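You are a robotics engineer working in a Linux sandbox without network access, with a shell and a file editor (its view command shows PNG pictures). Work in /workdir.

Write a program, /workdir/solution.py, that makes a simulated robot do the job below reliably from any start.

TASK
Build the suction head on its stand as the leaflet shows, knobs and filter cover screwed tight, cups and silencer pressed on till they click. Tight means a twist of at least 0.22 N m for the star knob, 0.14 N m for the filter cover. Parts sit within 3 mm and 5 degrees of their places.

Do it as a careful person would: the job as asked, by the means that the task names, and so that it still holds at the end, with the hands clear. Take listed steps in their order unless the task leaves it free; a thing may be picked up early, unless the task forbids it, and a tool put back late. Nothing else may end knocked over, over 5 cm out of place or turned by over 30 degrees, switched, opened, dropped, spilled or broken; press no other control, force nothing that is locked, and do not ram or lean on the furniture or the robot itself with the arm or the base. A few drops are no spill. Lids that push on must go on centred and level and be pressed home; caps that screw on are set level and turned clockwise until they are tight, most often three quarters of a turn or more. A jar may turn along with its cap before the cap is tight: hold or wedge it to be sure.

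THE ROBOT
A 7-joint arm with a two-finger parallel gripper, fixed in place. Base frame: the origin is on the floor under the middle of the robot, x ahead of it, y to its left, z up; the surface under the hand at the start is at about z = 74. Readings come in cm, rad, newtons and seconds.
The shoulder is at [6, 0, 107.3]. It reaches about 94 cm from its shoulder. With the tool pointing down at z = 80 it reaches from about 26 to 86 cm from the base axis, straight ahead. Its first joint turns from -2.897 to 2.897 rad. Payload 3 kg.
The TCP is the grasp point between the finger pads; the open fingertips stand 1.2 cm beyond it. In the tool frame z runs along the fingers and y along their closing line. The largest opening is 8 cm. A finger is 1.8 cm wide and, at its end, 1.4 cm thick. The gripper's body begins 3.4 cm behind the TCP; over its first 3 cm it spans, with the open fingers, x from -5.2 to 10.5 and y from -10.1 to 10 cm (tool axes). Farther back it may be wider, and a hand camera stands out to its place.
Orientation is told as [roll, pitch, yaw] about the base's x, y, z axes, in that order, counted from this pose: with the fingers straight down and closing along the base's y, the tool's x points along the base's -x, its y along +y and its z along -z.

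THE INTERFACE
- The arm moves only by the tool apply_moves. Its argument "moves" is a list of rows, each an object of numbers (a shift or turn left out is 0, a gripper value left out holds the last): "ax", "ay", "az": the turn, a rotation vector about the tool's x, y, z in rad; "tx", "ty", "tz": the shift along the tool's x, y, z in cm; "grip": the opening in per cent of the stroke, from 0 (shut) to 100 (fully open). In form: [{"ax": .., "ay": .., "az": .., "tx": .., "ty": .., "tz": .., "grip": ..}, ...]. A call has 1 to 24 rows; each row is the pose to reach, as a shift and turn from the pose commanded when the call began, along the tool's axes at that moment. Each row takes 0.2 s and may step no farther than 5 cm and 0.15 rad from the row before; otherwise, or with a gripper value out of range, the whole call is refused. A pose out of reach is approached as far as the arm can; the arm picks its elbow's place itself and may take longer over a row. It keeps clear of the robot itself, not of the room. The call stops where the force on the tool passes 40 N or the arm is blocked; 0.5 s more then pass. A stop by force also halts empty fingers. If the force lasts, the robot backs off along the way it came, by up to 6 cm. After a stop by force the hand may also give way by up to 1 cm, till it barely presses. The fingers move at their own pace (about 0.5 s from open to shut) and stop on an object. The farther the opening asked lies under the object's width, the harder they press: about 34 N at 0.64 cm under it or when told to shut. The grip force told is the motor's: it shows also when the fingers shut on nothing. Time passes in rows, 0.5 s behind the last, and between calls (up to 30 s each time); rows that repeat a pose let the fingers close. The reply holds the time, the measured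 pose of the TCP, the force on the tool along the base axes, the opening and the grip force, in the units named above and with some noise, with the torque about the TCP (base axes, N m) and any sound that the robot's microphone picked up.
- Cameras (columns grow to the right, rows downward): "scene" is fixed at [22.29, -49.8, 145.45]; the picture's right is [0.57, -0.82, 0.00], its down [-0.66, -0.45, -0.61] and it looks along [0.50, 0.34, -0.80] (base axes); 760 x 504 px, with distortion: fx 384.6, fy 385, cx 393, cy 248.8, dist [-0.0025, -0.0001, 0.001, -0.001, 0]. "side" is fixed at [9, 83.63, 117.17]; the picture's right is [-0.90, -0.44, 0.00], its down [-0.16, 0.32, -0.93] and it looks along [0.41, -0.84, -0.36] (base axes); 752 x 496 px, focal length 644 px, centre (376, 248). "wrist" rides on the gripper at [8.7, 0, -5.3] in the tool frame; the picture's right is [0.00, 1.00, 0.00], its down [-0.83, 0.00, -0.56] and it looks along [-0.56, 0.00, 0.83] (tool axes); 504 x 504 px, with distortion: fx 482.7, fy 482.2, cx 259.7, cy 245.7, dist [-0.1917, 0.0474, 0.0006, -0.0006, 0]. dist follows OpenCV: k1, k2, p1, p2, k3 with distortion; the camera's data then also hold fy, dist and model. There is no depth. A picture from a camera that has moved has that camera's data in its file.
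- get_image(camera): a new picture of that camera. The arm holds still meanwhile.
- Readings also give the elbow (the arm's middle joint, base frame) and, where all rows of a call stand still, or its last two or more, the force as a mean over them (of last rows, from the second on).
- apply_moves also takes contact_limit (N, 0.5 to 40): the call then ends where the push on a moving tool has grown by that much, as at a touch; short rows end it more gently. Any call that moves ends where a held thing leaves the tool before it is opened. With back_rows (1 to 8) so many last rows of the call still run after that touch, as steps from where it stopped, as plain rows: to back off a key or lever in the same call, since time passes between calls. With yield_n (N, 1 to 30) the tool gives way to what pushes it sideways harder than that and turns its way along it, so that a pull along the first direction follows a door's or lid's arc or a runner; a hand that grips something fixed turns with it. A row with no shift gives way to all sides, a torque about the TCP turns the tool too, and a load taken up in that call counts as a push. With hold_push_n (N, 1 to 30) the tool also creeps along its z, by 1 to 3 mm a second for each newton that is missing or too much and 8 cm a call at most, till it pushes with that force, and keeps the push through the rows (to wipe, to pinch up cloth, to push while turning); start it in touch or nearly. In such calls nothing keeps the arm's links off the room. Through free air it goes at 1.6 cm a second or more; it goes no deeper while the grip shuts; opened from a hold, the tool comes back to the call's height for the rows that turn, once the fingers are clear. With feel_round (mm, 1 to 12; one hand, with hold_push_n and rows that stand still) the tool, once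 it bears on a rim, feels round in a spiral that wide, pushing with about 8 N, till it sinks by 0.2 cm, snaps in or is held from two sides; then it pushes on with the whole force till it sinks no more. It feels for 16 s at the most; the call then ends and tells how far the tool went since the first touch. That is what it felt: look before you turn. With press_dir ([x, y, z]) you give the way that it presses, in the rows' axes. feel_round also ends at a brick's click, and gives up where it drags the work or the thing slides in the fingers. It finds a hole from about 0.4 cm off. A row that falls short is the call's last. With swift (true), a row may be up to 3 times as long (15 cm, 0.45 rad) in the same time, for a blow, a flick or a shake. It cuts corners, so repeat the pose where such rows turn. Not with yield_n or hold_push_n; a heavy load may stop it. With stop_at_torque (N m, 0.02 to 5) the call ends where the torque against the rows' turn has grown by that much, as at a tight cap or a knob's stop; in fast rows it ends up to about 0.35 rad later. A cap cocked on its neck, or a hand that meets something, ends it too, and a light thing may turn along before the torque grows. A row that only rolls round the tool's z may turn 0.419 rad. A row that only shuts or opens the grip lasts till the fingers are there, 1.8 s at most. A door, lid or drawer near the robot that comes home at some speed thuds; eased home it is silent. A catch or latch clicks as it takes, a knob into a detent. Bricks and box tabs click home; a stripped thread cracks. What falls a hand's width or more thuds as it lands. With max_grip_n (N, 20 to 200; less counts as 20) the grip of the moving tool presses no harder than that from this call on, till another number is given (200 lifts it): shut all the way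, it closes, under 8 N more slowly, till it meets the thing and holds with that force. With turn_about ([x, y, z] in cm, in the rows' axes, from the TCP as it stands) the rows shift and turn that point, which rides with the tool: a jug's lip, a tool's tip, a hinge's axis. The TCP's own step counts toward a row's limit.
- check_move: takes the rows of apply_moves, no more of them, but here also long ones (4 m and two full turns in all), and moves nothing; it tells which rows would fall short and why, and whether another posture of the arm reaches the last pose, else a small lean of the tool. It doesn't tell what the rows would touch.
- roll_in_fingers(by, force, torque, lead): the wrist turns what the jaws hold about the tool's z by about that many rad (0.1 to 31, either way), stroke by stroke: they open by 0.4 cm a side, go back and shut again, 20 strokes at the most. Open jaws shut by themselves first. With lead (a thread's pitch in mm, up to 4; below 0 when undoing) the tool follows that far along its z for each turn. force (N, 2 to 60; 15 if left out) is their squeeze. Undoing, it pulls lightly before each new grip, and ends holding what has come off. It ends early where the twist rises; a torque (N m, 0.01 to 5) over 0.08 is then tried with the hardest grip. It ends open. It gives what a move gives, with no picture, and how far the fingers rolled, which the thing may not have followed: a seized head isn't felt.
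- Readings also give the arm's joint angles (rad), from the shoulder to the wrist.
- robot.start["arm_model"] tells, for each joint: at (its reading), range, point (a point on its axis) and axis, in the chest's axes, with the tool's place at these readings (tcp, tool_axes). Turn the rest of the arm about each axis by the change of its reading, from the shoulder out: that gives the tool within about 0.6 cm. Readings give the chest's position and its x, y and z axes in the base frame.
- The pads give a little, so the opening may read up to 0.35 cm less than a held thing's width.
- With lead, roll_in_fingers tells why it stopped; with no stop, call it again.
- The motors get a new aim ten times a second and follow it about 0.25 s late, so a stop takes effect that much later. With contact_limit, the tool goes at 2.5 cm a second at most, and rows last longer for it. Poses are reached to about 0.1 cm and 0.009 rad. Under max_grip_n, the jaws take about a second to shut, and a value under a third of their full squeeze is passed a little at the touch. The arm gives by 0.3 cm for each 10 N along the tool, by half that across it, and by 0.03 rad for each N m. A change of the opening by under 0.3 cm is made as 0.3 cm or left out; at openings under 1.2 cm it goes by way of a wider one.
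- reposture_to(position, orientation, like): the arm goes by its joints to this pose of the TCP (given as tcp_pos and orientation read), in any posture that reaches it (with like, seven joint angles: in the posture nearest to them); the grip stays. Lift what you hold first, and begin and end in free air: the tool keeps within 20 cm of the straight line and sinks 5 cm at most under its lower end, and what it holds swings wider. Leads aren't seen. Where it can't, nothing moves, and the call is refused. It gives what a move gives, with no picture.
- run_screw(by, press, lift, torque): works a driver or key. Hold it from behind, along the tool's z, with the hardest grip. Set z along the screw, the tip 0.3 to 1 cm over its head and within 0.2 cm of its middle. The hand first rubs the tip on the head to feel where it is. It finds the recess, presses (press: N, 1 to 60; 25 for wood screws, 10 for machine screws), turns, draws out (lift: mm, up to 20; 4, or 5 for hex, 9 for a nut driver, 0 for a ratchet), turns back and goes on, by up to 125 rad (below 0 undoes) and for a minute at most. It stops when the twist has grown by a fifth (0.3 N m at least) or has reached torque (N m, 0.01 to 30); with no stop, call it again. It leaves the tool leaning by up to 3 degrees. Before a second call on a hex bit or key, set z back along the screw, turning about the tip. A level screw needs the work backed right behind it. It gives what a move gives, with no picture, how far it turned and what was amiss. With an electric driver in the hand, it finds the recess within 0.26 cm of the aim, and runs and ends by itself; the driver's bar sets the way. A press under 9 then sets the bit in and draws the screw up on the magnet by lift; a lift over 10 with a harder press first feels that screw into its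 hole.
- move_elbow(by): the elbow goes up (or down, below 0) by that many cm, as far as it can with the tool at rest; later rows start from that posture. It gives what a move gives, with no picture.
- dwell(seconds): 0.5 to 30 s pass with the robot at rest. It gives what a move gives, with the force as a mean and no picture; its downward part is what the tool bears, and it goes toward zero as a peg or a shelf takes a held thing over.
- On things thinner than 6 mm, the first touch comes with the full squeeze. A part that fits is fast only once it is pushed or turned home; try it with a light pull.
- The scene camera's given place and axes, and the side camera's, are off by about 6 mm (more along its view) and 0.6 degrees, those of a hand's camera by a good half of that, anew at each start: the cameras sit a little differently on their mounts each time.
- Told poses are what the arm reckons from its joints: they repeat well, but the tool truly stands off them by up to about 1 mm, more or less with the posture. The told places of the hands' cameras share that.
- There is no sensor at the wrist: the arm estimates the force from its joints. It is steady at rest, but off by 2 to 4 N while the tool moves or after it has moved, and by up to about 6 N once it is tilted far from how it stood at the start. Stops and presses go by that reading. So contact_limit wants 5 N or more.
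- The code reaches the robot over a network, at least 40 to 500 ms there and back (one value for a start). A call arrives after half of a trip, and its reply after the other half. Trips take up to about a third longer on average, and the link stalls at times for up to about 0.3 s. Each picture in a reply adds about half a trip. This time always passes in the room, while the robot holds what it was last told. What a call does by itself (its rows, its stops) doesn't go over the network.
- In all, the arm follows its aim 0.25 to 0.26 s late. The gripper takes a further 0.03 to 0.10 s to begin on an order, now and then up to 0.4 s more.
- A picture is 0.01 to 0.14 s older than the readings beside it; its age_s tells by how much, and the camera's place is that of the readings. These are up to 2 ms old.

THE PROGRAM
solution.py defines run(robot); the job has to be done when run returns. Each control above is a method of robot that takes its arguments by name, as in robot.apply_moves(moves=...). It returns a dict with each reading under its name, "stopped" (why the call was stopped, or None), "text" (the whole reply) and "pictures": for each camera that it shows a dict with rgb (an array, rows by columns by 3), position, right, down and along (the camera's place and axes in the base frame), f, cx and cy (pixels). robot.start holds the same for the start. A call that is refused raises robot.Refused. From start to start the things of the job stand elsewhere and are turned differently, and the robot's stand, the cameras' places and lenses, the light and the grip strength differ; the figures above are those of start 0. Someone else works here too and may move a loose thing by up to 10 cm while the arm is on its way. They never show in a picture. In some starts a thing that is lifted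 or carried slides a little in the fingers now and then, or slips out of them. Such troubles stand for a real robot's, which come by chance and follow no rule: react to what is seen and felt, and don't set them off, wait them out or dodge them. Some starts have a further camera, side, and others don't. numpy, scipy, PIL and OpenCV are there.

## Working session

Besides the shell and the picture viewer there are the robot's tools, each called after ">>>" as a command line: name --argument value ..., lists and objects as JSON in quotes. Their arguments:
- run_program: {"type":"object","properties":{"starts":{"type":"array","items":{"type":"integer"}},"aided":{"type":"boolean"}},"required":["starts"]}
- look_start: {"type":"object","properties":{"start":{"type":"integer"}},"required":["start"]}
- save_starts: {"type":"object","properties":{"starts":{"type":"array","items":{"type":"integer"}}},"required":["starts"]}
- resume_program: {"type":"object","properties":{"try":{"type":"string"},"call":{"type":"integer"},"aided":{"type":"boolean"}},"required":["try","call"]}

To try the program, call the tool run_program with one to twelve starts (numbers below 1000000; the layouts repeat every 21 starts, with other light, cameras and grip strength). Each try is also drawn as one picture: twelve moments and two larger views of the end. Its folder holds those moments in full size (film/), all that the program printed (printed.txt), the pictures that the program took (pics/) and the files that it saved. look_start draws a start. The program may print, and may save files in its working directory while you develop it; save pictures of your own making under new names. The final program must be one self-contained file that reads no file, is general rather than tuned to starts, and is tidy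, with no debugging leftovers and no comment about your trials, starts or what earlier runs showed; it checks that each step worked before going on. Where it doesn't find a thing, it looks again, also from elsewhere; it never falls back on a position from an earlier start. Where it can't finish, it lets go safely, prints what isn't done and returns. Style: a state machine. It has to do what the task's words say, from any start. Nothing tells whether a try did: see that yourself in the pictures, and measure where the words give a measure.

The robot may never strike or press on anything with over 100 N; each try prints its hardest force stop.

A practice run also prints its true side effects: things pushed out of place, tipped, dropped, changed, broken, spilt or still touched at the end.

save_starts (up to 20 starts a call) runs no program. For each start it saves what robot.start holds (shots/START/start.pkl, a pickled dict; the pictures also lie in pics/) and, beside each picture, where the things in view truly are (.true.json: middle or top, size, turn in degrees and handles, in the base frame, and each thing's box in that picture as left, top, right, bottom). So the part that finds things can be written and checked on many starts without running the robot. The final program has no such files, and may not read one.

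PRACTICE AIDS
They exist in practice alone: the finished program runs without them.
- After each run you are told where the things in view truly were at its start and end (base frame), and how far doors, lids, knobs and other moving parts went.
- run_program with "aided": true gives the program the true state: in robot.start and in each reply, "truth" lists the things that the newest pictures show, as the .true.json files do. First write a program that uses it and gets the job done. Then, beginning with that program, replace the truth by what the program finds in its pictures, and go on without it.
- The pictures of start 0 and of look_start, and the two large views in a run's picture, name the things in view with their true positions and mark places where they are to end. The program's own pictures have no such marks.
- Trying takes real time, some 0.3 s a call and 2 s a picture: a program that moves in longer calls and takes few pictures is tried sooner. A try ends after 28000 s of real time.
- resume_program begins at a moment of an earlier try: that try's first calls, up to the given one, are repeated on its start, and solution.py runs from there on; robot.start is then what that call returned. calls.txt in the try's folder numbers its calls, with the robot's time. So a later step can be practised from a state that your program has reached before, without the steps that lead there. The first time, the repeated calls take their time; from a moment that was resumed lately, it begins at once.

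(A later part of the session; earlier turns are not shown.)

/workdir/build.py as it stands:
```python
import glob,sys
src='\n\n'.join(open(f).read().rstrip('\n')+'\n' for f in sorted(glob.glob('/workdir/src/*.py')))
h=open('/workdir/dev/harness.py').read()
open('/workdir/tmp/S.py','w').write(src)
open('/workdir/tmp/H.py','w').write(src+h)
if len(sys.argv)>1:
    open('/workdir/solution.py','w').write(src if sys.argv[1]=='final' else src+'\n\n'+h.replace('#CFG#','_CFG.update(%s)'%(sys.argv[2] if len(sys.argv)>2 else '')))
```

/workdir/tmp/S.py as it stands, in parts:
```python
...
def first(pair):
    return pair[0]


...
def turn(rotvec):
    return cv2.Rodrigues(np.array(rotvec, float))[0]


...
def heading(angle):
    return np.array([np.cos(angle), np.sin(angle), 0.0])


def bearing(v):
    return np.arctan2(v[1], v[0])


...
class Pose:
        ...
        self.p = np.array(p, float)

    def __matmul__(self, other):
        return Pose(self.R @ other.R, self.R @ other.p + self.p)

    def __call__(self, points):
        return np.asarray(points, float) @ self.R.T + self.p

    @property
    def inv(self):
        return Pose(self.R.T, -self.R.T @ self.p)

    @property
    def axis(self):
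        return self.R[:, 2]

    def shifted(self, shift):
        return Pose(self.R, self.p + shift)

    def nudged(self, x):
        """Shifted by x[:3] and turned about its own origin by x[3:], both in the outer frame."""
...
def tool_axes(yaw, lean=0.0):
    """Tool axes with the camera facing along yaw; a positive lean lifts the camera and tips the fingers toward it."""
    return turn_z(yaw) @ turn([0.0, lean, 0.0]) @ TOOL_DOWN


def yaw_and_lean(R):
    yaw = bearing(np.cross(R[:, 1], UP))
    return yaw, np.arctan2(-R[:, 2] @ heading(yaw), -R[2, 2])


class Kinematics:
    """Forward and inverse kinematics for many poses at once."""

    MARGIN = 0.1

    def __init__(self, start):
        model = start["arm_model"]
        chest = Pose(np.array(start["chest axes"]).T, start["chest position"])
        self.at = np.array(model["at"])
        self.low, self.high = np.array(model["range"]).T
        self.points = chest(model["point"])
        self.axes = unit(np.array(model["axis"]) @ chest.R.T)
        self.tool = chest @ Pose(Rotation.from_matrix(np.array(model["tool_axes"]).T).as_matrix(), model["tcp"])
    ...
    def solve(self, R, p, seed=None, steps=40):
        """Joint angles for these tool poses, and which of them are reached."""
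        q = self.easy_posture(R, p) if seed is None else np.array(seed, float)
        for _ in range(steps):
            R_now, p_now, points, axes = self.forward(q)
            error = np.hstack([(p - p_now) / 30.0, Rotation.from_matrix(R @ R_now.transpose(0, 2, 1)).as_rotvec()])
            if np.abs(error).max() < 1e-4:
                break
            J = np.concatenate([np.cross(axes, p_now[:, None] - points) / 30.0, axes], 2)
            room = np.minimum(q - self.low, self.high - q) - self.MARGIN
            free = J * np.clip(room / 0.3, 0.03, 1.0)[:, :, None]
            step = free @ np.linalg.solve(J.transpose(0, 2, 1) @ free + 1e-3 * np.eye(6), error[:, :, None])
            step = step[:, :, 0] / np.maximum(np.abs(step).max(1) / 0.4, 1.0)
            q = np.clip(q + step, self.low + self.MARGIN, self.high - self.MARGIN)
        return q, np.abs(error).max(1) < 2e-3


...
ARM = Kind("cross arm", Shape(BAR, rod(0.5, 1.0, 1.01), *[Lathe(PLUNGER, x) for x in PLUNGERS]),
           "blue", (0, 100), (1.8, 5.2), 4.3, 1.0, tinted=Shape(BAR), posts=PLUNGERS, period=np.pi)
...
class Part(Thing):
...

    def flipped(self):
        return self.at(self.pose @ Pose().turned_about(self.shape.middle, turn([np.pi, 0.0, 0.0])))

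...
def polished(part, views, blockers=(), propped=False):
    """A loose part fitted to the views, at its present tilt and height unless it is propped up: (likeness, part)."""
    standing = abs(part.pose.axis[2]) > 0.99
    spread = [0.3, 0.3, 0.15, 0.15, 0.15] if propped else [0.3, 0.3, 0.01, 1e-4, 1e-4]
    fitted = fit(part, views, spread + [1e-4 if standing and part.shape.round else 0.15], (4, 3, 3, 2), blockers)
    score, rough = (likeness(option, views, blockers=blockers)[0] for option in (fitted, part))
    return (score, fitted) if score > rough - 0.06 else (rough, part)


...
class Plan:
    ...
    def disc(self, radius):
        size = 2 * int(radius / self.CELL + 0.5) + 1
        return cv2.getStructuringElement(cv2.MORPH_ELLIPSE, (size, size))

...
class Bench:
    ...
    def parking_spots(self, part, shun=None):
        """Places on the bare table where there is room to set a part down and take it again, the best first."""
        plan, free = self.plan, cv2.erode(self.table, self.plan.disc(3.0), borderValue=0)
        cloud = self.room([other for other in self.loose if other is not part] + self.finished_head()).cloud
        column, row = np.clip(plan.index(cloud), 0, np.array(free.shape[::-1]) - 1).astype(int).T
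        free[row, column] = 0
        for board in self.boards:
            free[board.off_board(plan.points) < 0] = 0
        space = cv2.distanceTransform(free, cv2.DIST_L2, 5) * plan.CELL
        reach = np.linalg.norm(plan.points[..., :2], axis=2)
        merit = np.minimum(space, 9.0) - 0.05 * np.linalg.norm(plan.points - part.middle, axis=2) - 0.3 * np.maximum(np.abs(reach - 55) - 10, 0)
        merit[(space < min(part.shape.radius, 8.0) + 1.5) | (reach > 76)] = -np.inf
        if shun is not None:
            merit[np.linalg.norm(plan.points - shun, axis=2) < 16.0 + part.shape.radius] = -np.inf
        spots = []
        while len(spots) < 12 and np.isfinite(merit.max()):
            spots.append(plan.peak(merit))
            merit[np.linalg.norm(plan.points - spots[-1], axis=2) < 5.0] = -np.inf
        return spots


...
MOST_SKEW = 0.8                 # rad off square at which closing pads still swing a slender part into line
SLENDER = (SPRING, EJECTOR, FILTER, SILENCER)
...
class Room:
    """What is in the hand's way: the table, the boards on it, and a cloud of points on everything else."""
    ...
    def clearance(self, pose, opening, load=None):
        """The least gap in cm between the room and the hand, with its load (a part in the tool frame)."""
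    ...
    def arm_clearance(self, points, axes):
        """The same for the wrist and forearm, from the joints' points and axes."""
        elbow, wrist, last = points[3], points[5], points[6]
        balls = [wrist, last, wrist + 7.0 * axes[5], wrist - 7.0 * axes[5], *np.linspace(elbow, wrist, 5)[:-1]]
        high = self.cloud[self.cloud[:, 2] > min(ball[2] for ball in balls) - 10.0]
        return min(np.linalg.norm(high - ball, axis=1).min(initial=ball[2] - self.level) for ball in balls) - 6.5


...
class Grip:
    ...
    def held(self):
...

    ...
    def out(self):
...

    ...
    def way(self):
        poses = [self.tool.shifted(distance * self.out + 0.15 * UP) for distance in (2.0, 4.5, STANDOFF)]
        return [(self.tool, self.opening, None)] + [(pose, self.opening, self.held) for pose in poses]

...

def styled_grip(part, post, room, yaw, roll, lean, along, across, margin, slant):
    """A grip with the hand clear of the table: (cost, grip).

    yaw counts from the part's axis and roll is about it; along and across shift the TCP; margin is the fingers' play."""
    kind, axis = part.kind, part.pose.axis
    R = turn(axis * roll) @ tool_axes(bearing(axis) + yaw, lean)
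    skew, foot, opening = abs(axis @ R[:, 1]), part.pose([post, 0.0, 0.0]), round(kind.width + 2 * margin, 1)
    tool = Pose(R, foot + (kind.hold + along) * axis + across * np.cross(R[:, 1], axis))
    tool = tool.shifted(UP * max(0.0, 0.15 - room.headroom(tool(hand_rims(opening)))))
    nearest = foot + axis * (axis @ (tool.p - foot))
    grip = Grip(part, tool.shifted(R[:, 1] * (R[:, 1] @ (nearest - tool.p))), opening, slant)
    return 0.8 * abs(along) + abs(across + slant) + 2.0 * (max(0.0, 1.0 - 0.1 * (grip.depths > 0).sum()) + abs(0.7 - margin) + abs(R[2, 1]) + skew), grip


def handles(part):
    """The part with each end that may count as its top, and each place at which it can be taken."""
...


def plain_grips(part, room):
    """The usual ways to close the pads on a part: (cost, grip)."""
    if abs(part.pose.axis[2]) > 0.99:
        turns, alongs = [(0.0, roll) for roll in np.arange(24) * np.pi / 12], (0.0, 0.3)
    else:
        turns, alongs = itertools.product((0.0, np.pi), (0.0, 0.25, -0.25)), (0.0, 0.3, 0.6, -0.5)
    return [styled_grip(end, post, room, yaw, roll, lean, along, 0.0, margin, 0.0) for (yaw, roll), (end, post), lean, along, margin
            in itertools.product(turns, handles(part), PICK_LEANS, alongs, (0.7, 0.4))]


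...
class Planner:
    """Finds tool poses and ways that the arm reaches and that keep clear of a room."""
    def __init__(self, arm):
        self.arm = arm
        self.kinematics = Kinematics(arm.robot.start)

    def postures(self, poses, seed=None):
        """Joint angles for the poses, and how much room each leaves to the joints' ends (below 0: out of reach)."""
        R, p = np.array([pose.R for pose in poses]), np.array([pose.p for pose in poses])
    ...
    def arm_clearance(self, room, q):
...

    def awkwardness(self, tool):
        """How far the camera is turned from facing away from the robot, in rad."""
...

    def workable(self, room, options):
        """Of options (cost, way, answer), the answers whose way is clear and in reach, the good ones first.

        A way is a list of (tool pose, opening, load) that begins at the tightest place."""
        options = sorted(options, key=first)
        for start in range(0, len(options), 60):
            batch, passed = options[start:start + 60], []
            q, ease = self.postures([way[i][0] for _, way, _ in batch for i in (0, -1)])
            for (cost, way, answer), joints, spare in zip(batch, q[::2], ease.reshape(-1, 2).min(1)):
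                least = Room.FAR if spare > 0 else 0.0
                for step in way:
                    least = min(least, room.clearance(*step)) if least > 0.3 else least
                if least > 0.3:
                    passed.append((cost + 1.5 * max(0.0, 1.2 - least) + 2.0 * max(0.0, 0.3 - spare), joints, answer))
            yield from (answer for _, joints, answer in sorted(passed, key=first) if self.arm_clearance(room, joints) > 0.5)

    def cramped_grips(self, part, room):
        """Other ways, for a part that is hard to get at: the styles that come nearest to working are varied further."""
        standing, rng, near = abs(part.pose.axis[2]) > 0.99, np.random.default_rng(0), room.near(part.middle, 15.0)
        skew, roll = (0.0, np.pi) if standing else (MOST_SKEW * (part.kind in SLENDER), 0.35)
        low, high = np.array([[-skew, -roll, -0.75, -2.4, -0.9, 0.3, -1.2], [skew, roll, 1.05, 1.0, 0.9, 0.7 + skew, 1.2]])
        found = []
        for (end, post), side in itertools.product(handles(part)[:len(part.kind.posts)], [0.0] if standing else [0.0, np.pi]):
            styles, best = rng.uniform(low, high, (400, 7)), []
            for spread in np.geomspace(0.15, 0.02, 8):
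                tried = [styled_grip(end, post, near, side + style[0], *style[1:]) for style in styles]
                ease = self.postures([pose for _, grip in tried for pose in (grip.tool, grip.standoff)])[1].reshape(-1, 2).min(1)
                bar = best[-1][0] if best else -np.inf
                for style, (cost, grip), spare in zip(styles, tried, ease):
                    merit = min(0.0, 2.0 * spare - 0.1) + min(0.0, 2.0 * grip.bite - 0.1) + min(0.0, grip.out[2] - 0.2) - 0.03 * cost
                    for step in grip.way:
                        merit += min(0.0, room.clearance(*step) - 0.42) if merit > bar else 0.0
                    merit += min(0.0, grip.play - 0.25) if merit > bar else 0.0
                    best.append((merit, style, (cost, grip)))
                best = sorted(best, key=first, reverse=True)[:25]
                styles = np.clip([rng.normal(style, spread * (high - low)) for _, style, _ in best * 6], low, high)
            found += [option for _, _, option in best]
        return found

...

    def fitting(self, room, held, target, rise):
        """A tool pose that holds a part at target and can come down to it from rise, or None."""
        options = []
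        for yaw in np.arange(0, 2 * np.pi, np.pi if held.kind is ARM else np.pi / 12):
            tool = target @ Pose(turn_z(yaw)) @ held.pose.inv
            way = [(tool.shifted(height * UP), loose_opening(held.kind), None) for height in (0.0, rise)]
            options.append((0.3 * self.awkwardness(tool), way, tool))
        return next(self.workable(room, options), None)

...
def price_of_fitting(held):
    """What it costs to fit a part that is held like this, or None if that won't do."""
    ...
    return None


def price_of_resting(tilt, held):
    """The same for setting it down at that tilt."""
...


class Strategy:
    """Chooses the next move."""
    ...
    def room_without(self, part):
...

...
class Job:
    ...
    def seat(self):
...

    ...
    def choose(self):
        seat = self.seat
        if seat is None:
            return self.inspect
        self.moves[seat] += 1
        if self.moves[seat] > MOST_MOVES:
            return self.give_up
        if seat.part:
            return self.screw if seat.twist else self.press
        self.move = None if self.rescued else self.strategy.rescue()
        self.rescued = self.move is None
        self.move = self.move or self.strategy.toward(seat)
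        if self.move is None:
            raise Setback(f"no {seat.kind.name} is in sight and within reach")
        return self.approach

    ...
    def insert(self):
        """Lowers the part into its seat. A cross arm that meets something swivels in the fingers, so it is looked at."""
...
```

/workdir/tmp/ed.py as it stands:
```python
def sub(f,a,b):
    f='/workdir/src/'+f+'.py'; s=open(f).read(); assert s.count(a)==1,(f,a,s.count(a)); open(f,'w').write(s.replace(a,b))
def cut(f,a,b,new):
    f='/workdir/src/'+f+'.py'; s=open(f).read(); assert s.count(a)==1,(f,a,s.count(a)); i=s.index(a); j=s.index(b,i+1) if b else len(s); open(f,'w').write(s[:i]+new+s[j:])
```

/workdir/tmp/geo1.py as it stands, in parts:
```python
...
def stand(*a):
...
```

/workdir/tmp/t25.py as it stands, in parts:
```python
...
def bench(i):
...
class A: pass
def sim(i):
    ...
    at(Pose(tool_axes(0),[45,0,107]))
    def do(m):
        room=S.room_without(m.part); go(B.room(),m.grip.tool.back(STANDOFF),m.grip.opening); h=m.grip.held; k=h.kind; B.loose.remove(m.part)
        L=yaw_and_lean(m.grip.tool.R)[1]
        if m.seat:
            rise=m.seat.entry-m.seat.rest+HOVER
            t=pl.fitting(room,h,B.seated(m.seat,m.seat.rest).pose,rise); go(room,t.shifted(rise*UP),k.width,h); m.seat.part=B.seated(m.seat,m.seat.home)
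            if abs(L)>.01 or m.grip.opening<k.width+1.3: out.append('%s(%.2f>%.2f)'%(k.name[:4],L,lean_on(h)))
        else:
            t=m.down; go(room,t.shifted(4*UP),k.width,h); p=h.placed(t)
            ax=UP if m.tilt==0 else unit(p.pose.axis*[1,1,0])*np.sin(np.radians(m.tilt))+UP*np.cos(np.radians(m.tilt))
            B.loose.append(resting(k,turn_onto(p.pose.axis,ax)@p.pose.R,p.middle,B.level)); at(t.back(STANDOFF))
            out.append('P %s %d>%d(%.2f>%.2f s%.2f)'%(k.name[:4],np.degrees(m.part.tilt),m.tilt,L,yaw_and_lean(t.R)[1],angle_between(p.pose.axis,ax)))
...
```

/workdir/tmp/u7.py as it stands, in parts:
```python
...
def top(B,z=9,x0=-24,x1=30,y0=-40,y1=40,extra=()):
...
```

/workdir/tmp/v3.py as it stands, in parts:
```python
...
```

```bash
cd /workdir; python3 - <<'E'
import sys; sys.path.insert(0,'tmp')
from ed import *
sub('b_kin','MARGIN = 0.1\n','MARGIN = 0.04\n')
sub('b_kin','np.clip(room / 0.3, 0.03, 1.0)','np.clip((room - 0.06) / 0.3, 0.03, 1.0)')
sub('f_plan','''        self.kinematics = Kinematics(arm.robot.start)
''','''        self.kinematics = Kinematics(arm.robot.start)
        self.random = np.random.default_rng(0)
        self.whim = 0.0         # how much chance may add to an option's cost, so that a failure is not repeated
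''')
cut('f_plan','    def workable(self, room, options):','    def fitting(','''    def workable(self, room, options, slack=0.0):
        """Of options (cost, way, answer), the answers whose way is clear and in reach, the good ones first.

        A way is a list of (tool pose, opening, load) that begins at the tightest place; slack cuts the margins."""
        options = sorted(((cost + self.whim * self.random.random(), way, answer) for cost, way, answer in options), key=first)
        for start in range(0, len(options), 60):
            batch, passed = options[start:start + 60], []
            q, ease = self.postures([way[i][0] for _, way, _ in batch for i in (0, -1)])
            for (cost, way, answer), joints, spare in zip(batch, q[::2], ease.reshape(-1, 2).min(1)):
                least = Room.FAR if spare > -0.4 * slack else 0.0
                for step in way:
                    least = min(least, room.clearance(*step)) if least > 0.3 - slack else least
                if least > 0.3 - slack:
                    passed.append((cost + 1.5 * max(0.0, 1.2 - least) + 2.0 * max(0.0, 0.3 - spare), joints, answer))
            yield from (answer for _, joints, answer in sorted(passed, key=first) if self.arm_clearance(room, joints) > 0.5)

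    def cramped_grips(self, part, room):
        """Grips on a part that is hard to get at: (cost, grip). The styles with the least flaws are varied further."""
        standing, near = abs(part.pose.axis[2]) > 0.99, room.near(part.middle, 15.0)
        skew, roll = (0.0, np.pi / 4) if standing else (MOST_SKEW * (part.kind in SLENDER), 0.35)
        low, high = np.array([[-skew, -roll, -0.75, -2.4, -0.9, 0.25, -1.2], [skew, roll, 1.05, 1.0, 0.9, 0.7 + skew, 1.2]])
        sides = [(0.0, i * np.pi / 2) for i in range(4)] if standing else [(0.0, 0.0), (np.pi, 0.0)]
        found = []
        for (end, post), side in itertools.product(handles(part)[:len(part.kind.posts)], sides):
            styles, best = self.random.uniform(low, high, (400, 7)), []
            for spread in np.geomspace(0.15, 0.01, 12):
                tried = [styled_grip(end, post, near, *(style[:2] + side), *style[2:]) for style in styles]
                ease = self.postures([pose for _, grip in tried for pose in (grip.tool, grip.standoff)])[1].reshape(-1, 2).min(1)
                worst = best[-1][0] if best else np.inf
                for style, (cost, grip), spare in zip(styles, tried, ease):
                    flaws = 0.03 * cost + np.maximum([0.05 - spare, 0.1 - 2.0 * grip.bite, 0.2 - grip.out[2]], 0.0).sum()
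                    for step in grip.way:
                        flaws += max(0.0, 0.42 - room.clearance(*step)) if flaws < worst else 0.0
                    flaws += 2.0 * max(0.0, 0.25 - grip.play) if flaws < worst else 0.0
                    best.append((flaws, style, grip))
                best = sorted(best, key=first)[:20]
                styles = np.clip([self.random.normal(style, spread * (high - low)) for _, style, _ in best * 6], low, high)
            found += [(10.0 * flaws, grip) for flaws, _, grip in best]
        return found

    def picks(self, room, part, price, cramped=False):
        """The workable grips on a part; price(held) adds to their cost, or rules them out with None."""
        options, room, slack = [], room.near(part.middle, 40.0), 0.25 * cramped
        for cost, grip in self.cramped_grips(part, room) if cramped else plain_grips(part, room.near(part.middle, 15.0)):
            extra = price(grip.held) if grip.bite > -0.3 * slack else None
            if extra is not None:
                options.append((cost + extra + 0.15 * self.awkwardness(grip.tool), grip.way, grip))
        return (grip for grip in self.workable(room, options, slack) if grip.play > 0.15)

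''')
sub('g_job','''        if seat.part:
            return self.screw''','''        self.planner.whim = 0.6 * self.setbacks[seat]
        if seat.part:
            return self.screw''')
E
python3 build.py; cd tmp; sed -i 's/G\[::25\]/G[::20]/; s/for name,room in ((.full.,S.room_without(p)),(.empty.,B.room(\[\]))):/for name,room in (("full",S.room_without(p)),)*2:/' v3.py;  (python3 v3.py 18 3 > a.txt 2>&1 &  python3 v3.py -20 11 > b.txt 2>&1; wait); cat a.txt b.txt | sed 's/np.float64//g' | cut -c1-200
```

```text
18 spring full plain 0 0s 10s
   clear [-0.79  0.35  1.59  3.  ] ease [-0.11 -0.11] bite -0.14 play 0.44 yaw/lean [-2.48 -0.49] skew 0.70 roll 0.13 slant 0.31 open 4.5 q [ 0.91  0.83 -0.21  1.67 -0.3   0.97 -3.61]
   clear [0.05 1.12 0.94 0.66] ease [0.55 0.41] bite 0.05 play 0.26 yaw/lean [0.89 0.88] skew -0.52 roll -0.02 slant -0.39 open 3.4 q [ 0.95  1.03 -0.18  1.37 -0.49  1.39 -0.61]
18 spring full plain 0 0s 10s
   clear [-0.73  0.51  1.96  2.52] ease [-0.11 -0.11] bite 0.01 play 0.34 yaw/lean [-2.4  -0.52] skew 0.65 roll 0.06 slant 0.54 open 4.5 q [ 0.7   0.84  0.02  1.63 -0.48  1.07 -3.61]
   clear [0.22 0.76 1.32 2.51] ease [0.52 0.42] bite 0.05 play 0.41 yaw/lean [0.77 0.86] skew -0.62 roll -0.03 slant -0.01 open 4.4 q [ 0.91  1.06 -0.16  1.3  -0.44  1.46 -0.55]
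3 spring full plain 0 0s 7s
   clear [0.44 0.62 1.85 2.07] ease [0.34 0.38] bite 0.15 play 0.26 yaw/lean [-0.34 -0.2 ] skew 0.47 roll 0.06 slant -0.49 open 3.4 q [ 0.79  0.5  -0.02  2.5  -0.02 -0.08  0.36]
   clear [0.45 1.27 2.26 1.41] ease [0.14 0.36] bite 0.13 play 0.31 yaw/lean [2.89 0.36] skew -0.39 roll 0.04 slant 0.73 open 3.3 q [ 1.24  0.59 -0.48  2.54 -0.4  -0.29 -2.41]
3 spring full plain 0 0s 8s
   clear [0.45 1.82 3.   3.  ] ease [0.26 0.22] bite 0.26 play 0.26 yaw/lean [-0.29 -0.27] skew 0.43 roll 0.00 slant 0.12 open 3.3 q [ 0.99  0.53 -0.23  2.53 -0.22 -0.17  0.53]
   clear [0.43 1.78 3.   3.  ] ease [0.08 0.18] bite 0.19 play 0.26 yaw/lean [2.92 0.38] skew -0.37 roll 0.00 slant -0.00 open 3.1 q [ 1.14  0.59 -0.36  2.55 -0.25 -0.34 -2.59]
-20 spring full plain 0 2s 18s
   clear [-1.05  0.41  2.17  3.  ] ease [-0.05  0.11] bite 0.05 play 0.62 yaw/lean [-2.6   0.27] skew -0.00 roll -0.00 slant -0.79 open 2.7 q [-0.86  0.42  0.62  2.71  0.32 -0.11  1.98]
   clear [0.28 0.5  1.78 3.  ] ease [-0.06 -0.04] bite 0.06 play 0.62 yaw/lean [ 0.04 -0.4 ] skew -0.00 roll 0.00 slant -0.04 open 2.7 q [-0.7   0.51  0.49  2.78  0.2  -0.49 -0.55]
   clear [-1.03  0.45  2.29  3.  ] ease [0.24 0.12] bite 0.04 play 0.47 yaw/lean [ 0.54 -0.26] skew -0.00 roll 0.00 slant 0.76 open 2.4 q [-0.74  0.4   0.61  2.65  0.86 -0.07 -1.59]
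   clear [0.32 1.2  3.   3.  ] ease [-0.11 -0.09] bite 0.08 play 0.32 yaw/lean [-3.1   0.44] skew -0.00 roll -0.00 slant -0.33 open 2.1 q [-0.67  0.52  0.42  2.79  0.09 -0.54 -3.61]
-20 spring full plain 0 2s 18s
   clear [-1.08  0.43  2.32  3.  ] ease [-0.05  0.11] bite 0.07 play 0.37 yaw/lean [-2.6   0.27] skew -0.00 roll -0.00 slant -0.74 open 2.2 q [-0.86  0.42  0.62  2.71  0.32 -0.11  1.98]
   clear [0.3  0.45 1.56 3.  ] ease [-0.02 -0.01] bite 0.08 play 0.27 yaw/lean [ 0.02 -0.38] skew 0.00 roll 0.00 slant -0.08 open 2.0 q [-0.65  0.48  0.44  2.78  0.2  -0.45 -0.51]
   clear [-1.04  0.4   2.15  3.  ] ease [0.24 0.13] bite 0.05 play 0.62 yaw/lean [ 0.54 -0.27] skew -0.00 roll 0.00 slant 0.80 open 2.7 q [-0.75  0.41  0.62  2.65  0.88 -0.07 -1.61]
   clear [0.31 1.02 2.88 3.  ] ease [-0.11 -0.06] bite 0.05 play 0.37 yaw/lean [-3.11  0.4 ] skew 0.00 roll -0.00 slant -0.23 open 2.2 q [-0.64  0.49  0.41  2.78  0.12 -0.48 -3.61]
11 collar full plain 0 0s 16s
   clear [-0.62  0.4   2.45  2.93] ease [-0.1  -0.08] bite -0.57 play 0.60 yaw/lean [-2.66  1.  ] skew -0.00 roll -0.00 slant 0.04 open 3.3 q [-0.82  1.4   0.96  2.63 -0.09 -0.53  1.48]
   clear [-0.22  1.01  2.09  3.  ] ease [-0.09 -0.11] bite -0.40 play 0.53 yaw/lean [-0.61 -0.52] skew 0.00 roll 0.00 slant 0.24 open 3.2 q [ 1.65  0.9  -0.95  2.56 -0.63 -0.52  1.51]
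   clear [-1.13  0.09  0.77  1.45] ease [0.55 0.47] bite 0.06 play 0.68 yaw/lean [1.89 0.87] skew 0.00 roll -0.00 slant -0.31 open 3.5 q [ 1.35  0.61 -0.49  2.34 -1.42  0.59 -0.37]
   clear [-0.12  0.4   0.76  2.01] ease [0.5  0.33] bite 0.02 play 0.28 yaw/lean [2.36 0.78] skew 0.00 roll -0.00 slant 0.24 open 2.7 q [ 1.32  0.58 -0.54  2.36 -2.21  0.39 -0.05]
11 collar full plain 0 0s 17s
   clear [-0.54  0.51  2.2   2.67] ease [-0.11 -0.07] bite -0.60 play 0.56 yaw/lean [-2.66  1.  ] skew 0.00 roll -0.00 slant 0.01 open 3.2 q [-0.83  1.4   0.95  2.63 -0.1  -0.53  1.49]
   clear [-0.24  0.92  1.9   3.  ] ease [-0.09 -0.11] bite -0.35 play 0.48 yaw/lean [-0.6  -0.52] skew -0.00 roll 0.00 slant 0.18 open 3.1 q [ 1.63  0.88 -0.93  2.56 -0.59 -0.52  1.44]
   clear [-1.13  0.09  0.76  1.36] ease [0.55 0.47] bite 0.05 play 0.68 yaw/lean [1.89 0.87] skew 0.00 roll -0.00 slant -0.33 open 3.5 q [ 1.36  0.61 -0.49  2.34 -1.42  0.59 -0.37]
   clear [-0.01  0.41  1.01  2.56] ease [0.45 0.33] bite -0.24 play 0.63 yaw/lean [2.39 0.72] skew -0.00 roll -0.00 slant 0.12 open 3.4 q [ 1.32  0.59 -0.56  2.34 -2.26  0.3  -0.04]
```

```bash
cd /workdir; python3 - <<'E'
import sys; sys.path.insert(0,'tmp')
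from ed import *
sub('f_plan','for spread in np.geomspace(0.15, 0.01, 12):','for _ in range(30):')
sub('f_plan','''                best = sorted(best, key=first)[:20]
                styles = np.clip([self.random.normal(style, spread * (high - low)) for _, style, _ in best * 6], low, high)
''','''                best = sorted(best, key=first)[:30]
                a, b, c = self.random.choice([style for _, style, _ in best], (3, 80))
                styles = np.clip(a + self.random.uniform(0.3, 0.9, (80, 1)) * (b - c), low, high)
''')
E
python3 build.py; cd tmp; sed -i 's/G\[::20\]/G[::30]/' v3.py;  (python3 v3.py 18 3 > a.txt 2>&1 &  python3 v3.py -20 11 > b.txt 2>&1; wait); cat a.txt b.txt | sed 's/np.float64//g' | grep -v "clear \[-[01].[3-9]\|clear \[-1" | cut -c1-200
```

```text
18 spring full plain 0 0s 17s
   clear [0.32 1.   1.13 1.15] ease [0.49 0.27] bite 0.05 play 0.42 yaw/lean [0.76 0.88] skew -0.63 roll -0.01 slant -0.13 open 4.5 q [ 0.91  1.08 -0.15  1.26 -0.43  1.5  -0.57]
18 spring full plain 0 0s 18s
   clear [0.17 1.23 0.93 1.  ] ease [0.53 0.31] bite 0.06 play 0.42 yaw/lean [0.77 0.84] skew -0.62 roll -0.02 slant -0.32 open 4.5 q [ 0.9   1.05 -0.15  1.31 -0.43  1.44 -0.56]
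3 spring full plain 0 0s 13s
   clear [0.44 2.01 3.   3.  ] ease [0.1 0.2] bite 0.14 play 0.29 yaw/lean [-0.24 -0.38] skew 0.39 roll -0.03 slant 0.09 open 3.2 q [ 1.25  0.61 -0.49  2.54 -0.37 -0.32  0.72]
   clear [0.45 1.83 3.   3.  ] ease [0.08 0.24] bite 0.17 play 0.25 yaw/lean [2.9  0.39] skew -0.38 roll 0.02 slant 0.22 open 3.1 q [ 1.23  0.61 -0.46  2.55 -0.32 -0.35 -2.48]
3 spring full plain 0 0s 13s
   clear [0.44 1.91 3.   3.  ] ease [0.27 0.22] bite 0.20 play 0.29 yaw/lean [-0.27 -0.28] skew 0.42 roll -0.02 slant 0.26 open 3.3 q [ 1.06  0.54 -0.29  2.52 -0.29 -0.16  0.6 ]
   clear [0.45 1.8  3.   3.  ] ease [0.08 0.17] bite 0.12 play 0.30 yaw/lean [2.87 0.38] skew -0.41 roll -0.03 slant -0.02 open 3.2 q [ 1.07  0.57 -0.29  2.55 -0.19 -0.34 -2.61]
-20 spring full plain 0 2s 31s
   clear [0.29 1.19 3.   3.  ] ease [-0.08 -0.09] bite 0.05 play 0.67 yaw/lean [ 0.04 -0.41] skew -0.00 roll 0.00 slant 0.39 open 2.8 q [-0.73  0.52  0.51  2.78  0.21 -0.5  -0.57]
   clear [0.31 0.87 2.57 3.  ] ease [-0.11 -0.06] bite 0.06 play 0.67 yaw/lean [-3.09  0.43] skew 0.00 roll -0.00 slant -0.14 open 2.8 q [-0.67  0.51  0.41  2.79  0.06 -0.53 -3.6 ]
-20 spring full plain 0 2s 32s
   clear [0.32 0.64 2.06 3.  ] ease [-0.03 -0.03] bite 0.05 play 0.27 yaw/lean [ 0.02 -0.38] skew -0.00 roll 0.00 slant 0.03 open 2.0 q [-0.66  0.49  0.45  2.78  0.2  -0.46 -0.51]
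   clear [0.35 1.33 3.   3.  ] ease [-0.11 -0.1 ] bite 0.06 play 0.27 yaw/lean [-3.11  0.41] skew -0.00 roll -0.00 slant -0.44 open 2.0 q [-0.65  0.5   0.41  2.78  0.11 -0.5  -3.61]
11 collar full plain 0 0s 30s
   clear [-0.12  0.73  2.99  3.  ] ease [-1. -1.] bite -0.55 play 0.72 yaw/lean [-2.82  0.85] skew -0.00 roll -0.00 slant -0.09 open 3.5 q [-0.08  0.84  0.41  2.61 -0.52 -0.54 -3.61]
   clear [-0.19  0.42  0.85  2.21] ease [0.52 0.33] bite 0.04 play 0.28 yaw/lean [2.35 0.77] skew -0.00 roll -0.00 slant 0.18 open 2.7 q [ 1.34  0.59 -0.56  2.35 -2.19  0.37 -0.05]
11 collar full plain 0 0s 29s
   clear [-0.12  0.43  2.33  3.  ] ease [-1. -1.] bite -0.55 play 0.72 yaw/lean [-2.81  0.86] skew -0.00 roll -0.00 slant -0.26 open 3.5 q [-0.09  0.84  0.41  2.6  -0.53 -0.54 -3.61]
   clear [-0.17  0.87  1.71  3.  ] ease [0.05 0.14] bite -0.57 play 0.29 yaw/lean [ 0.04 -0.41] skew -0.00 roll 0.00 slant 0.03 open 2.6 q [ 0.34  0.56  0.32  2.58  0.2  -0.38 -0.45]
   clear [-0.04  0.44  0.85  2.13] ease [0.46 0.33] bite -0.01 play 0.33 yaw/lean [2.39 0.77] skew -0.00 roll -0.00 slant 0.23 open 2.8 q [ 1.3   0.58 -0.53  2.36 -2.26  0.38 -0.04]
```

```bash
cd /workdir/tmp; sed -i 's/m.grip.tool.back(STANDOFF)/m.grip.standoff/' t25.py; (timeout 560 python3 t25.py 3 18 8 17 > a.txt 2>&1 &  timeout 560 python3 t25.py 20 11 4 > b.txt 2>&1; wait); cat a.txt b.txt
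```

```text
3 105s resc P spri 0>0(0.30>0.30 s0.00) resc P spri 89>90(-0.40>-0.39 s0.00) P sile 90>90(-0.00>-0.00 s0.00) P sile 89>0(-0.48>0.94 s0.15) spri(-0.15>-0.15) P spri 89>0(-0.48>0.97 s0.12) coll(-0.30>-0.30)
18 57s resc P star 0>0(0.60>0.60 s0.00) resc P spri 89>90(0.88>0.88 s0.00) filt(-0.15>-0.15) P sile 61>90(0.85>0.98 s0.36) P sile 90>0(0.85>-0.54 s0.18) P star 0>0(-0.48>-0.48 s0.00) P spri 89>0(-0.48>0.97 s0.12) cup(-0.30>-0.30)
8 181s resc P cup 0>0(-0.42>-0.42 s0.00) resc P spri 0>0(0.30>0.30 s0.00) P sile 90>0(-0.53>0.92 s0.12) P star 0>0(-0.15>-0.15 s0.00) NONE cross arm spri(-0.30>-0.30) P spri 0>0(0.75>0.75 s0.00) coll(0.45>-0.35) cup(-0.15>-0.15) P cup 0>0(-0.53>-0.53 s0.00)
17 90s resc P ejec 0>0(-0.00>0.00 s0.00) resc P spri 0>0(-0.30>-0.30 s0.00) resc P coll 0>0(0.60>0.60 s0.00) resc P spri 0>0(0.27>0.27 s0.00) filt(0.30>0.30) missing filter cover P sile 179>90(0.92>-0.29 s0.36) P sile 89>0(-0.48>0.94 s0.15) spri(0.15>0.15) spri(0.15>0.15) P spri 0>0(0.75>0.75 s0.00) cup(0.15>0.15) P cup 0>0(-0.42>-0.42 s0.00)
```

```bash
cd /workdir/tmp; cat > v4.py <<'E'
from u7 import *
i=int(sys.argv[1]); B=bench(i); a=A(); a.robot=A(); a.robot.start=raw(i)['start']; pl=Planner(a); S=Strategy(pl,B)
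cv2.imwrite('o.png',top(B,z=9,x0=-26,x1=48,y0=-64,y1=64))
for p in B.loose:
    if p.kind is ARM:
        print(B.stand.pose.inv(p.middle),len(B.parking_spots(p)))
        for g in itertools.islice(pl.picks(S.room_without(p),p,lambda h:0.),6): print('  ',np.array(yaw_and_lean(B.stand.pose.R.T@g.tool.R)),g.held.pose.p,price_of_fitting(g.held),price_of_resting(0,g.held))
E
python3 v4.py 8
```

```text
[  0.75 -14.39   3.08] 0
   [ 0.15 -0.42] [-3.07 -3.78  6.08] None 0.2100008120481075
   [ 0.41 -0.48] [-1.68 -5.02  5.72] None 0.24000081204810747
   [ 0.41 -0.53] [-1.39 -5.02  5.8 ] None 0.26500081204810744
   [ 0.41 -0.42] [-2.02 -5.02  5.61] None 0.21000081204810747
   [ 0.41 -0.3 ] [-2.67 -5.02  5.33] None 0.15000081204810745
   [-1.16  0.45] [ 2.65 -4.13  6.06] None 0.22499918795189255
[-17.89  -0.15   3.09] 0
   [-0.19 -0.  ] [2.41 6.04 4.3 ] None 1.6890373677217123e-06
   [-0.19  0.15] [1.74 6.04 4.61] None 0.07499831096263229
   [-0.19  0.3 ] [1.03 6.04 4.82] None 0.1499983109626323
   [-0.19  0.45] [0.3  6.04 4.92] None 0.22499831096263231
   [-0.19  0.6 ] [-0.44  6.04  4.91] None 0.2999983109626323
   [-0.19  0.75] [-1.17  6.04  4.79] None 0.37499831096263225
```

View /workdir/tmp/o.png

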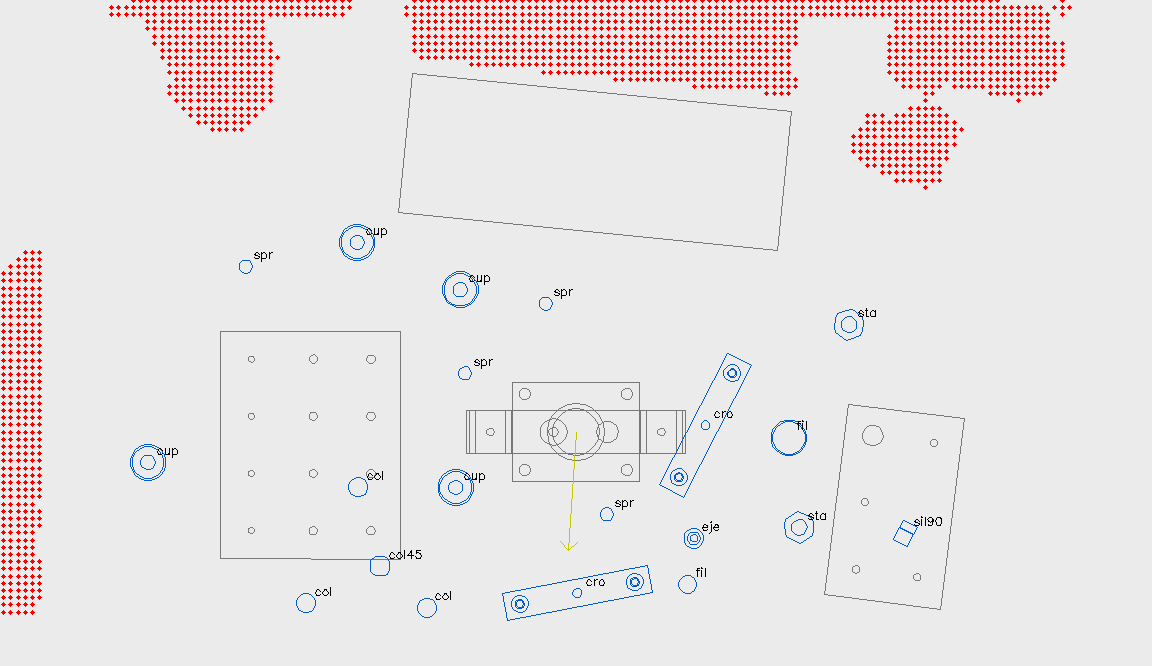

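```bash
cd /workdir; python3 - <<'E'
import sys; sys.path.insert(0,'tmp')
from ed import *
sub('d_vision2','''        plan, free = self.plan, cv2.erode(self.table, self.plan.disc(3.0), borderValue=0)
''','''        plan, free = self.plan, cv2.erode(self.table, self.plan.disc(max(3.0, 0.5 * part.shape.radius)), borderValue=0)
''')
sub('d_vision2','space < min(part.shape.radius, 8.0) + 1.5','space < min(part.shape.radius, 3.5) + 1.5')
E
python3 build.py; cd tmp; sed -i "s/    def do(m):/    def do(m):\n        if os.environ.get('V'): print('  ','%.0f'%(time.time()-t0),m.part.kind.name,B.stand.pose.inv(m.part.middle),'seat' if m.seat else B.stand.pose.inv(m.down.p),flush=True)/; s/^import sys/import sys,os/" t25.py; (V=1 timeout 400 python3 t25.py 8 11 > a.txt 2>&1 &  V=1 timeout 400 python3 t25.py 20 > b.txt 2>&1; wait); grep -v "seat$" a.txt b.txt
```

```text
a.txt:   7 cup [-6.17 13.35  1.34] [-13.6  13.2   2.5]
a.txt:   13 spring [ 6.51 12.32  1.3 ] [-11.2   2.8   2.1]
a.txt:   19 silencer [-11.32 -36.6    1.9 ] [-12.46 -49.26   2.08]
a.txt:   23 cross arm [  0.75 -14.39   3.08] [  4.09 -24.98   4.3 ]
a.txt:   27 spring [18.39 36.68  1.3 ] [ -6.4 -20.4   2.1]
a.txt:   32 cup [21.06 24.32  1.34] [-10.4   48.4    2.89]
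a.txt:8 33s resc P cup 0>0(-0.42>-0.42 s0.00) resc P spri 0>0(0.30>0.30 s0.00) P sile 90>0(-0.53>0.92 s0.12) P cros 0>0(0.45>0.45 s0.00) spri(-0.30>-0.30) P spri 0>0(0.75>0.75 s0.00) coll(0.45>-0.35) cup(-0.15>-0.15) P cup 0>0(-0.53>-0.53 s0.00)
a.txt:   5 cup [ 8.2  12.96  1.35] [-8.4 48.4  2.5]
a.txt:   52 spring [-9.84 16.62  1.3 ] [ 0.4 49.2  2.1]
a.txt:   98 silencer [-17.45 -21.55   1.18] [-14.73 -12.61   1.54]
a.txt:   98 silencer [-14.  -12.8   0.9] [-12.56  -2.6    2.12]
a.txt:   106 collar [11.02  0.8   0.51] [ -5.2  -21.2    1.62]
a.txt:11 168s resc P cup 0>0(0.30>0.30 s0.00) resc P spri 0>0(0.00>0.00 s0.00) filt(-0.15>-0.15) filt(0.15>0.15) P sile 179>90(0.92>-0.29 s0.36) P sile 89>0(-0.48>0.94 s0.15) spri(-0.15>-0.15) missing spring coll(-0.30>-0.30) P coll 0>0(0.45>0.45 s0.00) NONE collar
b.txt:   8 cup [-5.12 10.89  1.34] [-2.8 48.   2.5]
b.txt:   14 spring [-10.42  -2.93   1.3 ] [  4.  -23.6   2.1]
b.txt:   21 cross arm [  3.56 -15.2    3.08] [-7.61 54.62  4.3 ]
b.txt:   40 ejector [  3.64 -10.3    1.1 ] [-13.04  -3.1    1.67]
b.txt:   47 ejector [-12.4  -2.    1.1] [-12.8   -2.69   3.15]
b.txt:   79 spring [-3.09 -3.86  2.3 ] [  9.9  -18.8    2.31]
b.txt:   85 silencer [-19.32 -25.58   1.18] [-15.15 -24.8    1.56]
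b.txt:   85 silencer [-14.  -24.8   0.9] [-10.98 -21.2    2.15]
b.txt:   92 collar [14.61 16.61  0.5 ] [  9.2  -20.4    1.35]
b.txt:   94 spring [12.52 17.2   0.73] [  1.49 -23.2    1.35]
b.txt:   94 spring [  0.8  -22.8    0.73] [ -3.31 -21.6    2.28]
b.txt:   97 collar [-15.45  29.87   1.07] [-10.71 -20.58   1.66]
b.txt:   102 cup [ 2.85 13.7   1.35] [  8.4 -20.4   2.5]
b.txt:20 102s resc P cup 0>0(0.60>0.60 s0.00) resc P spri 0>0(0.15>0.15 s0.00) resc P cros 0>0(-0.00>0.00 s0.00) resc P ejec 90>90(0.82>0.81 s0.00) resc P ejec 90>0(-0.53>1.04 s0.00) resc P spri 0>0(-0.39>-0.39 s0.00) ejec(0.15>0.15) P sile 179>90(0.92>-0.35 s0.30) P sile 89>0(0.85>-0.54 s0.18) P coll 0>0(-0.00>-0.00 s0.00) P spri 89>90(0.00>0.00 s0.00) P spri 89>0(-0.48>0.97 s0.12) P coll 89>0(0.85>-0.51 s0.21) cup(0.92>-0.13) P cup 0>0(0.75>0.75 s0.00)
```

```bash
cd /workdir; python3 - <<'E'
import sys; sys.path.insert(0,'tmp')
from ed import *
sub('f_plan','''    R = turn(axis * roll) @ tool_axes(bearing(axis) + yaw, lean)
''','''    yaw += bearing(axis)
    R = turn(roll * (heading(yaw) if part.standing else axis)) @ tool_axes(yaw, lean)
''')
sub('f_plan','''    if abs(part.pose.axis[2]) > 0.99:
        turns, alongs = [(0.0, roll) for roll in''','''    if part.standing:
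        turns, alongs = [(yaw, 0.0) for yaw in''')
sub('f_plan','''        standing, near = abs(part.pose.axis[2]) > 0.99, room.near(part.middle, 15.0)
        skew, roll = (0.0, np.pi / 4) if standing else (MOST_SKEW * (part.kind in SLENDER), 0.35)
        low, high = np.array([[-skew, -roll, -0.75, -2.4, -0.9, 0.25, -1.2], [skew, roll, 1.05, 1.0, 0.9, 0.7 + skew, 1.2]])
        sides = [(0.0, i * np.pi / 2) for i in range(4)] if standing else [(0.0, 0.0), (np.pi, 0.0)]
        found = []
''','''        skew = np.pi / 4 if part.standing else MOST_SKEW * (part.kind in SLENDER)
        roll = 0.35 if not part.standing else 0.2 * (part.kind is not ARM)
        low, high = np.array([[-skew, -roll, -0.75, -2.4, -0.9, 0.25, -1.2], [skew, roll, 1.05, 1.0, 0.9, 1.5, 1.2]])
        sides, near, found = np.arange(0, 4, 1 if part.standing else 2) * np.pi / 2, room.near(part.middle, 15.0), []
''')
sub('f_plan','*(style[:2] + side), *style[2:])','side + style[0], *style[1:])')
sub('c_models','''    def flipped(self):''','''    @property
    def standing(self):
        return abs(self.pose.axis[2]) > 0.99

    def flipped(self):''')
sub('d_vision2','''    standing = abs(part.pose.axis[2]) > 0.99
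''','')
sub('d_vision2','if standing and part.shape.round','if part.standing and part.shape.round')
E
python3 build.py; cd tmp; sed -i 's/(("full",S.room_without(p)),)\*2/(("empty",B.room([])),)*2/' v3.py; (python3 v3.py 11 > a.txt 2>&1 &  python3 v3.py -20 > b.txt 2>&1; wait); cat a.txt b.txt | sed 's/np.float64//g' | grep -v "clear \[-[01].[3-9]\|clear \[-1" | cut -c1-200
```

```text
11 collar empty plain 0 0s 20s
   clear [-0.16  0.55  0.96  2.17] ease [0.03 0.02] bite -0.26 play 0.64 yaw/lean [-0.22 -0.43] skew -0.18 roll -0.18 slant -0.05 open 4.0 q [ 1.48  0.75 -0.81  2.54 -0.57 -0.4   0.88]
   clear [0.4  1.37 2.23 3.  ] ease [0.41 0.28] bite -0.09 play 1.52 yaw/lean [2.44 0.86] skew 0.02 roll 0.02 slant -0.23 open 5.2 q [ 1.27  0.56 -0.46  2.4  -2.3   0.53 -0.05]
11 collar empty plain 0 0s 20s
   clear [-0.19  0.47  0.81  1.98] ease [0.03 0.1 ] bite -0.26 play 0.44 yaw/lean [-0.24 -0.44] skew -0.20 roll -0.20 slant -0.07 open 3.6 q [ 1.53  0.78 -0.87  2.53 -0.64 -0.4   0.99]
   clear [0.22 1.21 2.06 2.74] ease [0.45 0.29] bite 0.04 play 0.42 yaw/lean [2.41 0.87] skew 0.02 roll 0.02 slant -0.35 open 3.0 q [ 1.31  0.57 -0.49  2.4  -2.26  0.53 -0.04]
-20 spring empty plain 0 1s 24s
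   clear [0.38 0.8  2.05 3.  ] ease [0.08 0.05] bite 0.05 play 0.45 yaw/lean [ 0.1  -0.29] skew -0.17 roll -0.17 slant 0.13 open 2.7 q [ 0.23  0.43 -0.42  2.77 -0.23 -0.35 -0.02]
   clear [0.37 0.63 2.4  3.  ] ease [ 0.08 -0.1 ] bite 0.06 play 0.35 yaw/lean [-3.04  0.29] skew 0.17 roll 0.17 slant -1.08 open 2.5 q [ 0.23  0.43 -0.41  2.77 -0.23 -0.35 -3.17]
-20 spring empty plain 0 1s 22s
   clear [0.38 0.63 1.78 3.  ] ease [0.07 0.06] bite 0.05 play 0.44 yaw/lean [ 0.1  -0.29] skew -0.17 roll -0.17 slant 0.04 open 2.7 q [ 0.26  0.44 -0.45  2.77 -0.24 -0.36 -0.  ]
   clear [0.36 1.02 2.56 3.  ] ease [0.05 0.17] bite 0.06 play 0.31 yaw/lean [-3.05  0.3 ] skew 0.20 roll 0.20 slant -0.27 open 2.5 q [ 0.4   0.47 -0.59  2.76 -0.33 -0.37 -3.02]
```

```bash
cd /workdir; python3 - <<'E'
import sys; sys.path.insert(0,'tmp')
from ed import *
cut('f_plan','    def cramped_grips(self, part, room):','    def picks(','''    def fittest(self, room, maker, styles, known):
        """The best of these grip styles and the known ones, with the least flaws first: (flaws, style, grip)."""
        tried = [maker(*style) for style in styles]
        ease = self.postures([pose for _, grip in tried for pose in (grip.tool, grip.standoff)])[1].reshape(-1, 2).min(1)
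        worst, scored = known[-1][0] if known else np.inf, []
        for style, (cost, grip), spare in zip(styles, tried, ease):
            flaws = 0.03 * cost + np.maximum([0.05 - spare, 0.1 - 2.0 * grip.bite, 0.2 - grip.out[2]], 0.0).sum()
            for step in grip.way:
                flaws += max(0.0, 0.42 - room.clearance(*step)) if flaws < worst else 0.0
            scored.append((flaws + 2.0 * max(0.0, 0.25 - grip.play) if flaws < worst else flaws, style, grip))
        return sorted(known + scored, key=first)[:30]

    def cramped_grips(self, part, room):
        """Grips on a part that is hard to get at, bred by differential evolution from each side: (cost, grip)."""
        yaw = np.pi / 4 if part.standing else MOST_SKEW * (part.kind in SLENDER)
        roll = 0.2 * (part.kind is not ARM) if part.standing else 0.35
        low, high = np.array([[-yaw, -roll, -0.75, -2.4, -0.9, 0.25, -1.2], [yaw, roll, 1.05, 1.0, 0.9, 1.5, 1.2]])
        near, broods = room.near(part.middle, 15.0), []
        for (end, post), side in itertools.product(handles(part)[:len(part.kind.posts)], range(0, 4, 2 - part.standing)):
            maker = functools.partial(styled_grip, end, post, near, side * np.pi / 2)
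            broods.append((self.fittest(room, maker, self.random.uniform(low, high, (400, 7)), []), maker))
        for keep in [8] * 10 + [2] * 20 + [1] * 30:
            broods = sorted(broods, key=lambda brood: brood[0][0][0])[:keep]
            for best, maker in broods:
                a, b, c = self.random.choice([style for _, style, _ in best], (3, 80))
                styles = np.clip(a + self.random.uniform(0.3, 0.9, (80, 1)) * (b - c), low, high)
                best[:] = self.fittest(room, maker, styles, best)
        return [(10.0 * flaws, grip) for flaws, _, grip in broods[0][0]]

''')
sub('f_plan','def styled_grip(part, post, room, yaw, roll,','def styled_grip(part, post, room, side, yaw, roll,')
sub('f_plan','yaw counts from the part\'s axis and roll is about it;','side and yaw count from the part\'s axis and roll is about it;')
sub('f_plan','    yaw += bearing(axis)\n','    yaw += side + bearing(axis)\n')
sub('f_plan','styled_grip(end, post, room, yaw, roll, lean, along, 0.0, margin, 0.0) for (yaw, roll),','styled_grip(end, post, room, side, 0.0, roll, lean, along, 0.0, margin, 0.0) for (side, roll),')
sub('f_plan','[(yaw, 0.0) for yaw in np.arange(24)','[(side, 0.0) for side in np.arange(24)')
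sub('f_plan','''        return [(self.tool, self.opening, None)] + [(pose, self.opening, self.held) for pose in poses]''','''        closing = [(self.tool, opening, None) for opening in (self.opening, self.part.kind.width)]
        return closing + [(pose, self.opening, self.held) for pose in poses]''')
E
python3 build.py; cd tmp; (python3 v3.py 11 11 > a.txt 2>&1 &  python3 v3.py -20 18 > b.txt 2>&1; wait); cat a.txt b.txt | sed 's/np.float64//g' | cut -c1-200
```

```text
11 collar empty plain 0 0s 20s
   clear [0.44 0.42 1.12 1.94 3.  ] ease [0.46 0.27] bite -0.11 play 1.48 yaw/lean [2.44 0.9 ] skew 0.05 roll 0.05 slant -0.16 open 5.2 q [ 1.33  0.57 -0.5   2.41 -2.25  0.56 -0.07]
11 collar empty plain 0 0s 21s
   clear [0.44 0.42 0.95 1.52 1.62] ease [0.47 0.29] bite -0.11 play 1.46 yaw/lean [2.44 0.89] skew 0.06 roll 0.06 slant -0.45 open 5.2 q [ 1.33  0.57 -0.5   2.41 -2.25  0.55 -0.08]
11 collar empty plain 0 0s 22s
   clear [0.44 0.42 1.12 1.94 3.  ] ease [0.46 0.27] bite -0.11 play 1.48 yaw/lean [2.44 0.9 ] skew 0.05 roll 0.05 slant -0.16 open 5.2 q [ 1.33  0.57 -0.5   2.41 -2.25  0.56 -0.07]
11 collar empty plain 0 0s 22s
   clear [0.44 0.42 0.95 1.52 1.62] ease [0.47 0.29] bite -0.11 play 1.46 yaw/lean [2.44 0.89] skew 0.06 roll 0.06 slant -0.45 open 5.2 q [ 1.33  0.57 -0.5   2.41 -2.25  0.55 -0.08]
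-20 spring empty plain 0 1s 26s
   clear [0.35 0.42 0.81 2.19 3.  ] ease [0.06 0.16] bite 0.05 play 0.47 yaw/lean [-3.05  0.3 ] skew 0.19 roll 0.19 slant -0.15 open 2.8 q [ 0.36  0.46 -0.54  2.77 -0.3  -0.37 -3.07]
-20 spring empty plain 0 1s 26s
   clear [0.28 0.42 0.57 1.64 3.  ] ease [0.05 0.05] bite 0.05 play 1.07 yaw/lean [ 0.1 -0.3] skew -0.17 roll -0.17 slant 0.04 open 4.0 q [ 0.27  0.44 -0.46  2.77 -0.24 -0.37  0.  ]
18 spring empty plain 0 0s 22s
   clear [0.34 0.34 0.65 1.23 2.15] ease [0.49 0.35] bite 0.05 play 0.41 yaw/lean [0.76 0.88] skew -0.63 roll -0.00 slant 0.05 open 4.5 q [ 0.91  1.09 -0.15  1.25 -0.43  1.51 -0.57]
18 spring empty plain 0 0s 20s
   clear [0.38 0.38 0.47 0.88 2.84] ease [0.5  0.46] bite -0.06 play 0.41 yaw/lean [0.72 0.88] skew -0.66 roll -0.08 slant 0.18 open 4.3 q [ 0.92  1.07 -0.16  1.27 -0.44  1.49 -0.49]
```

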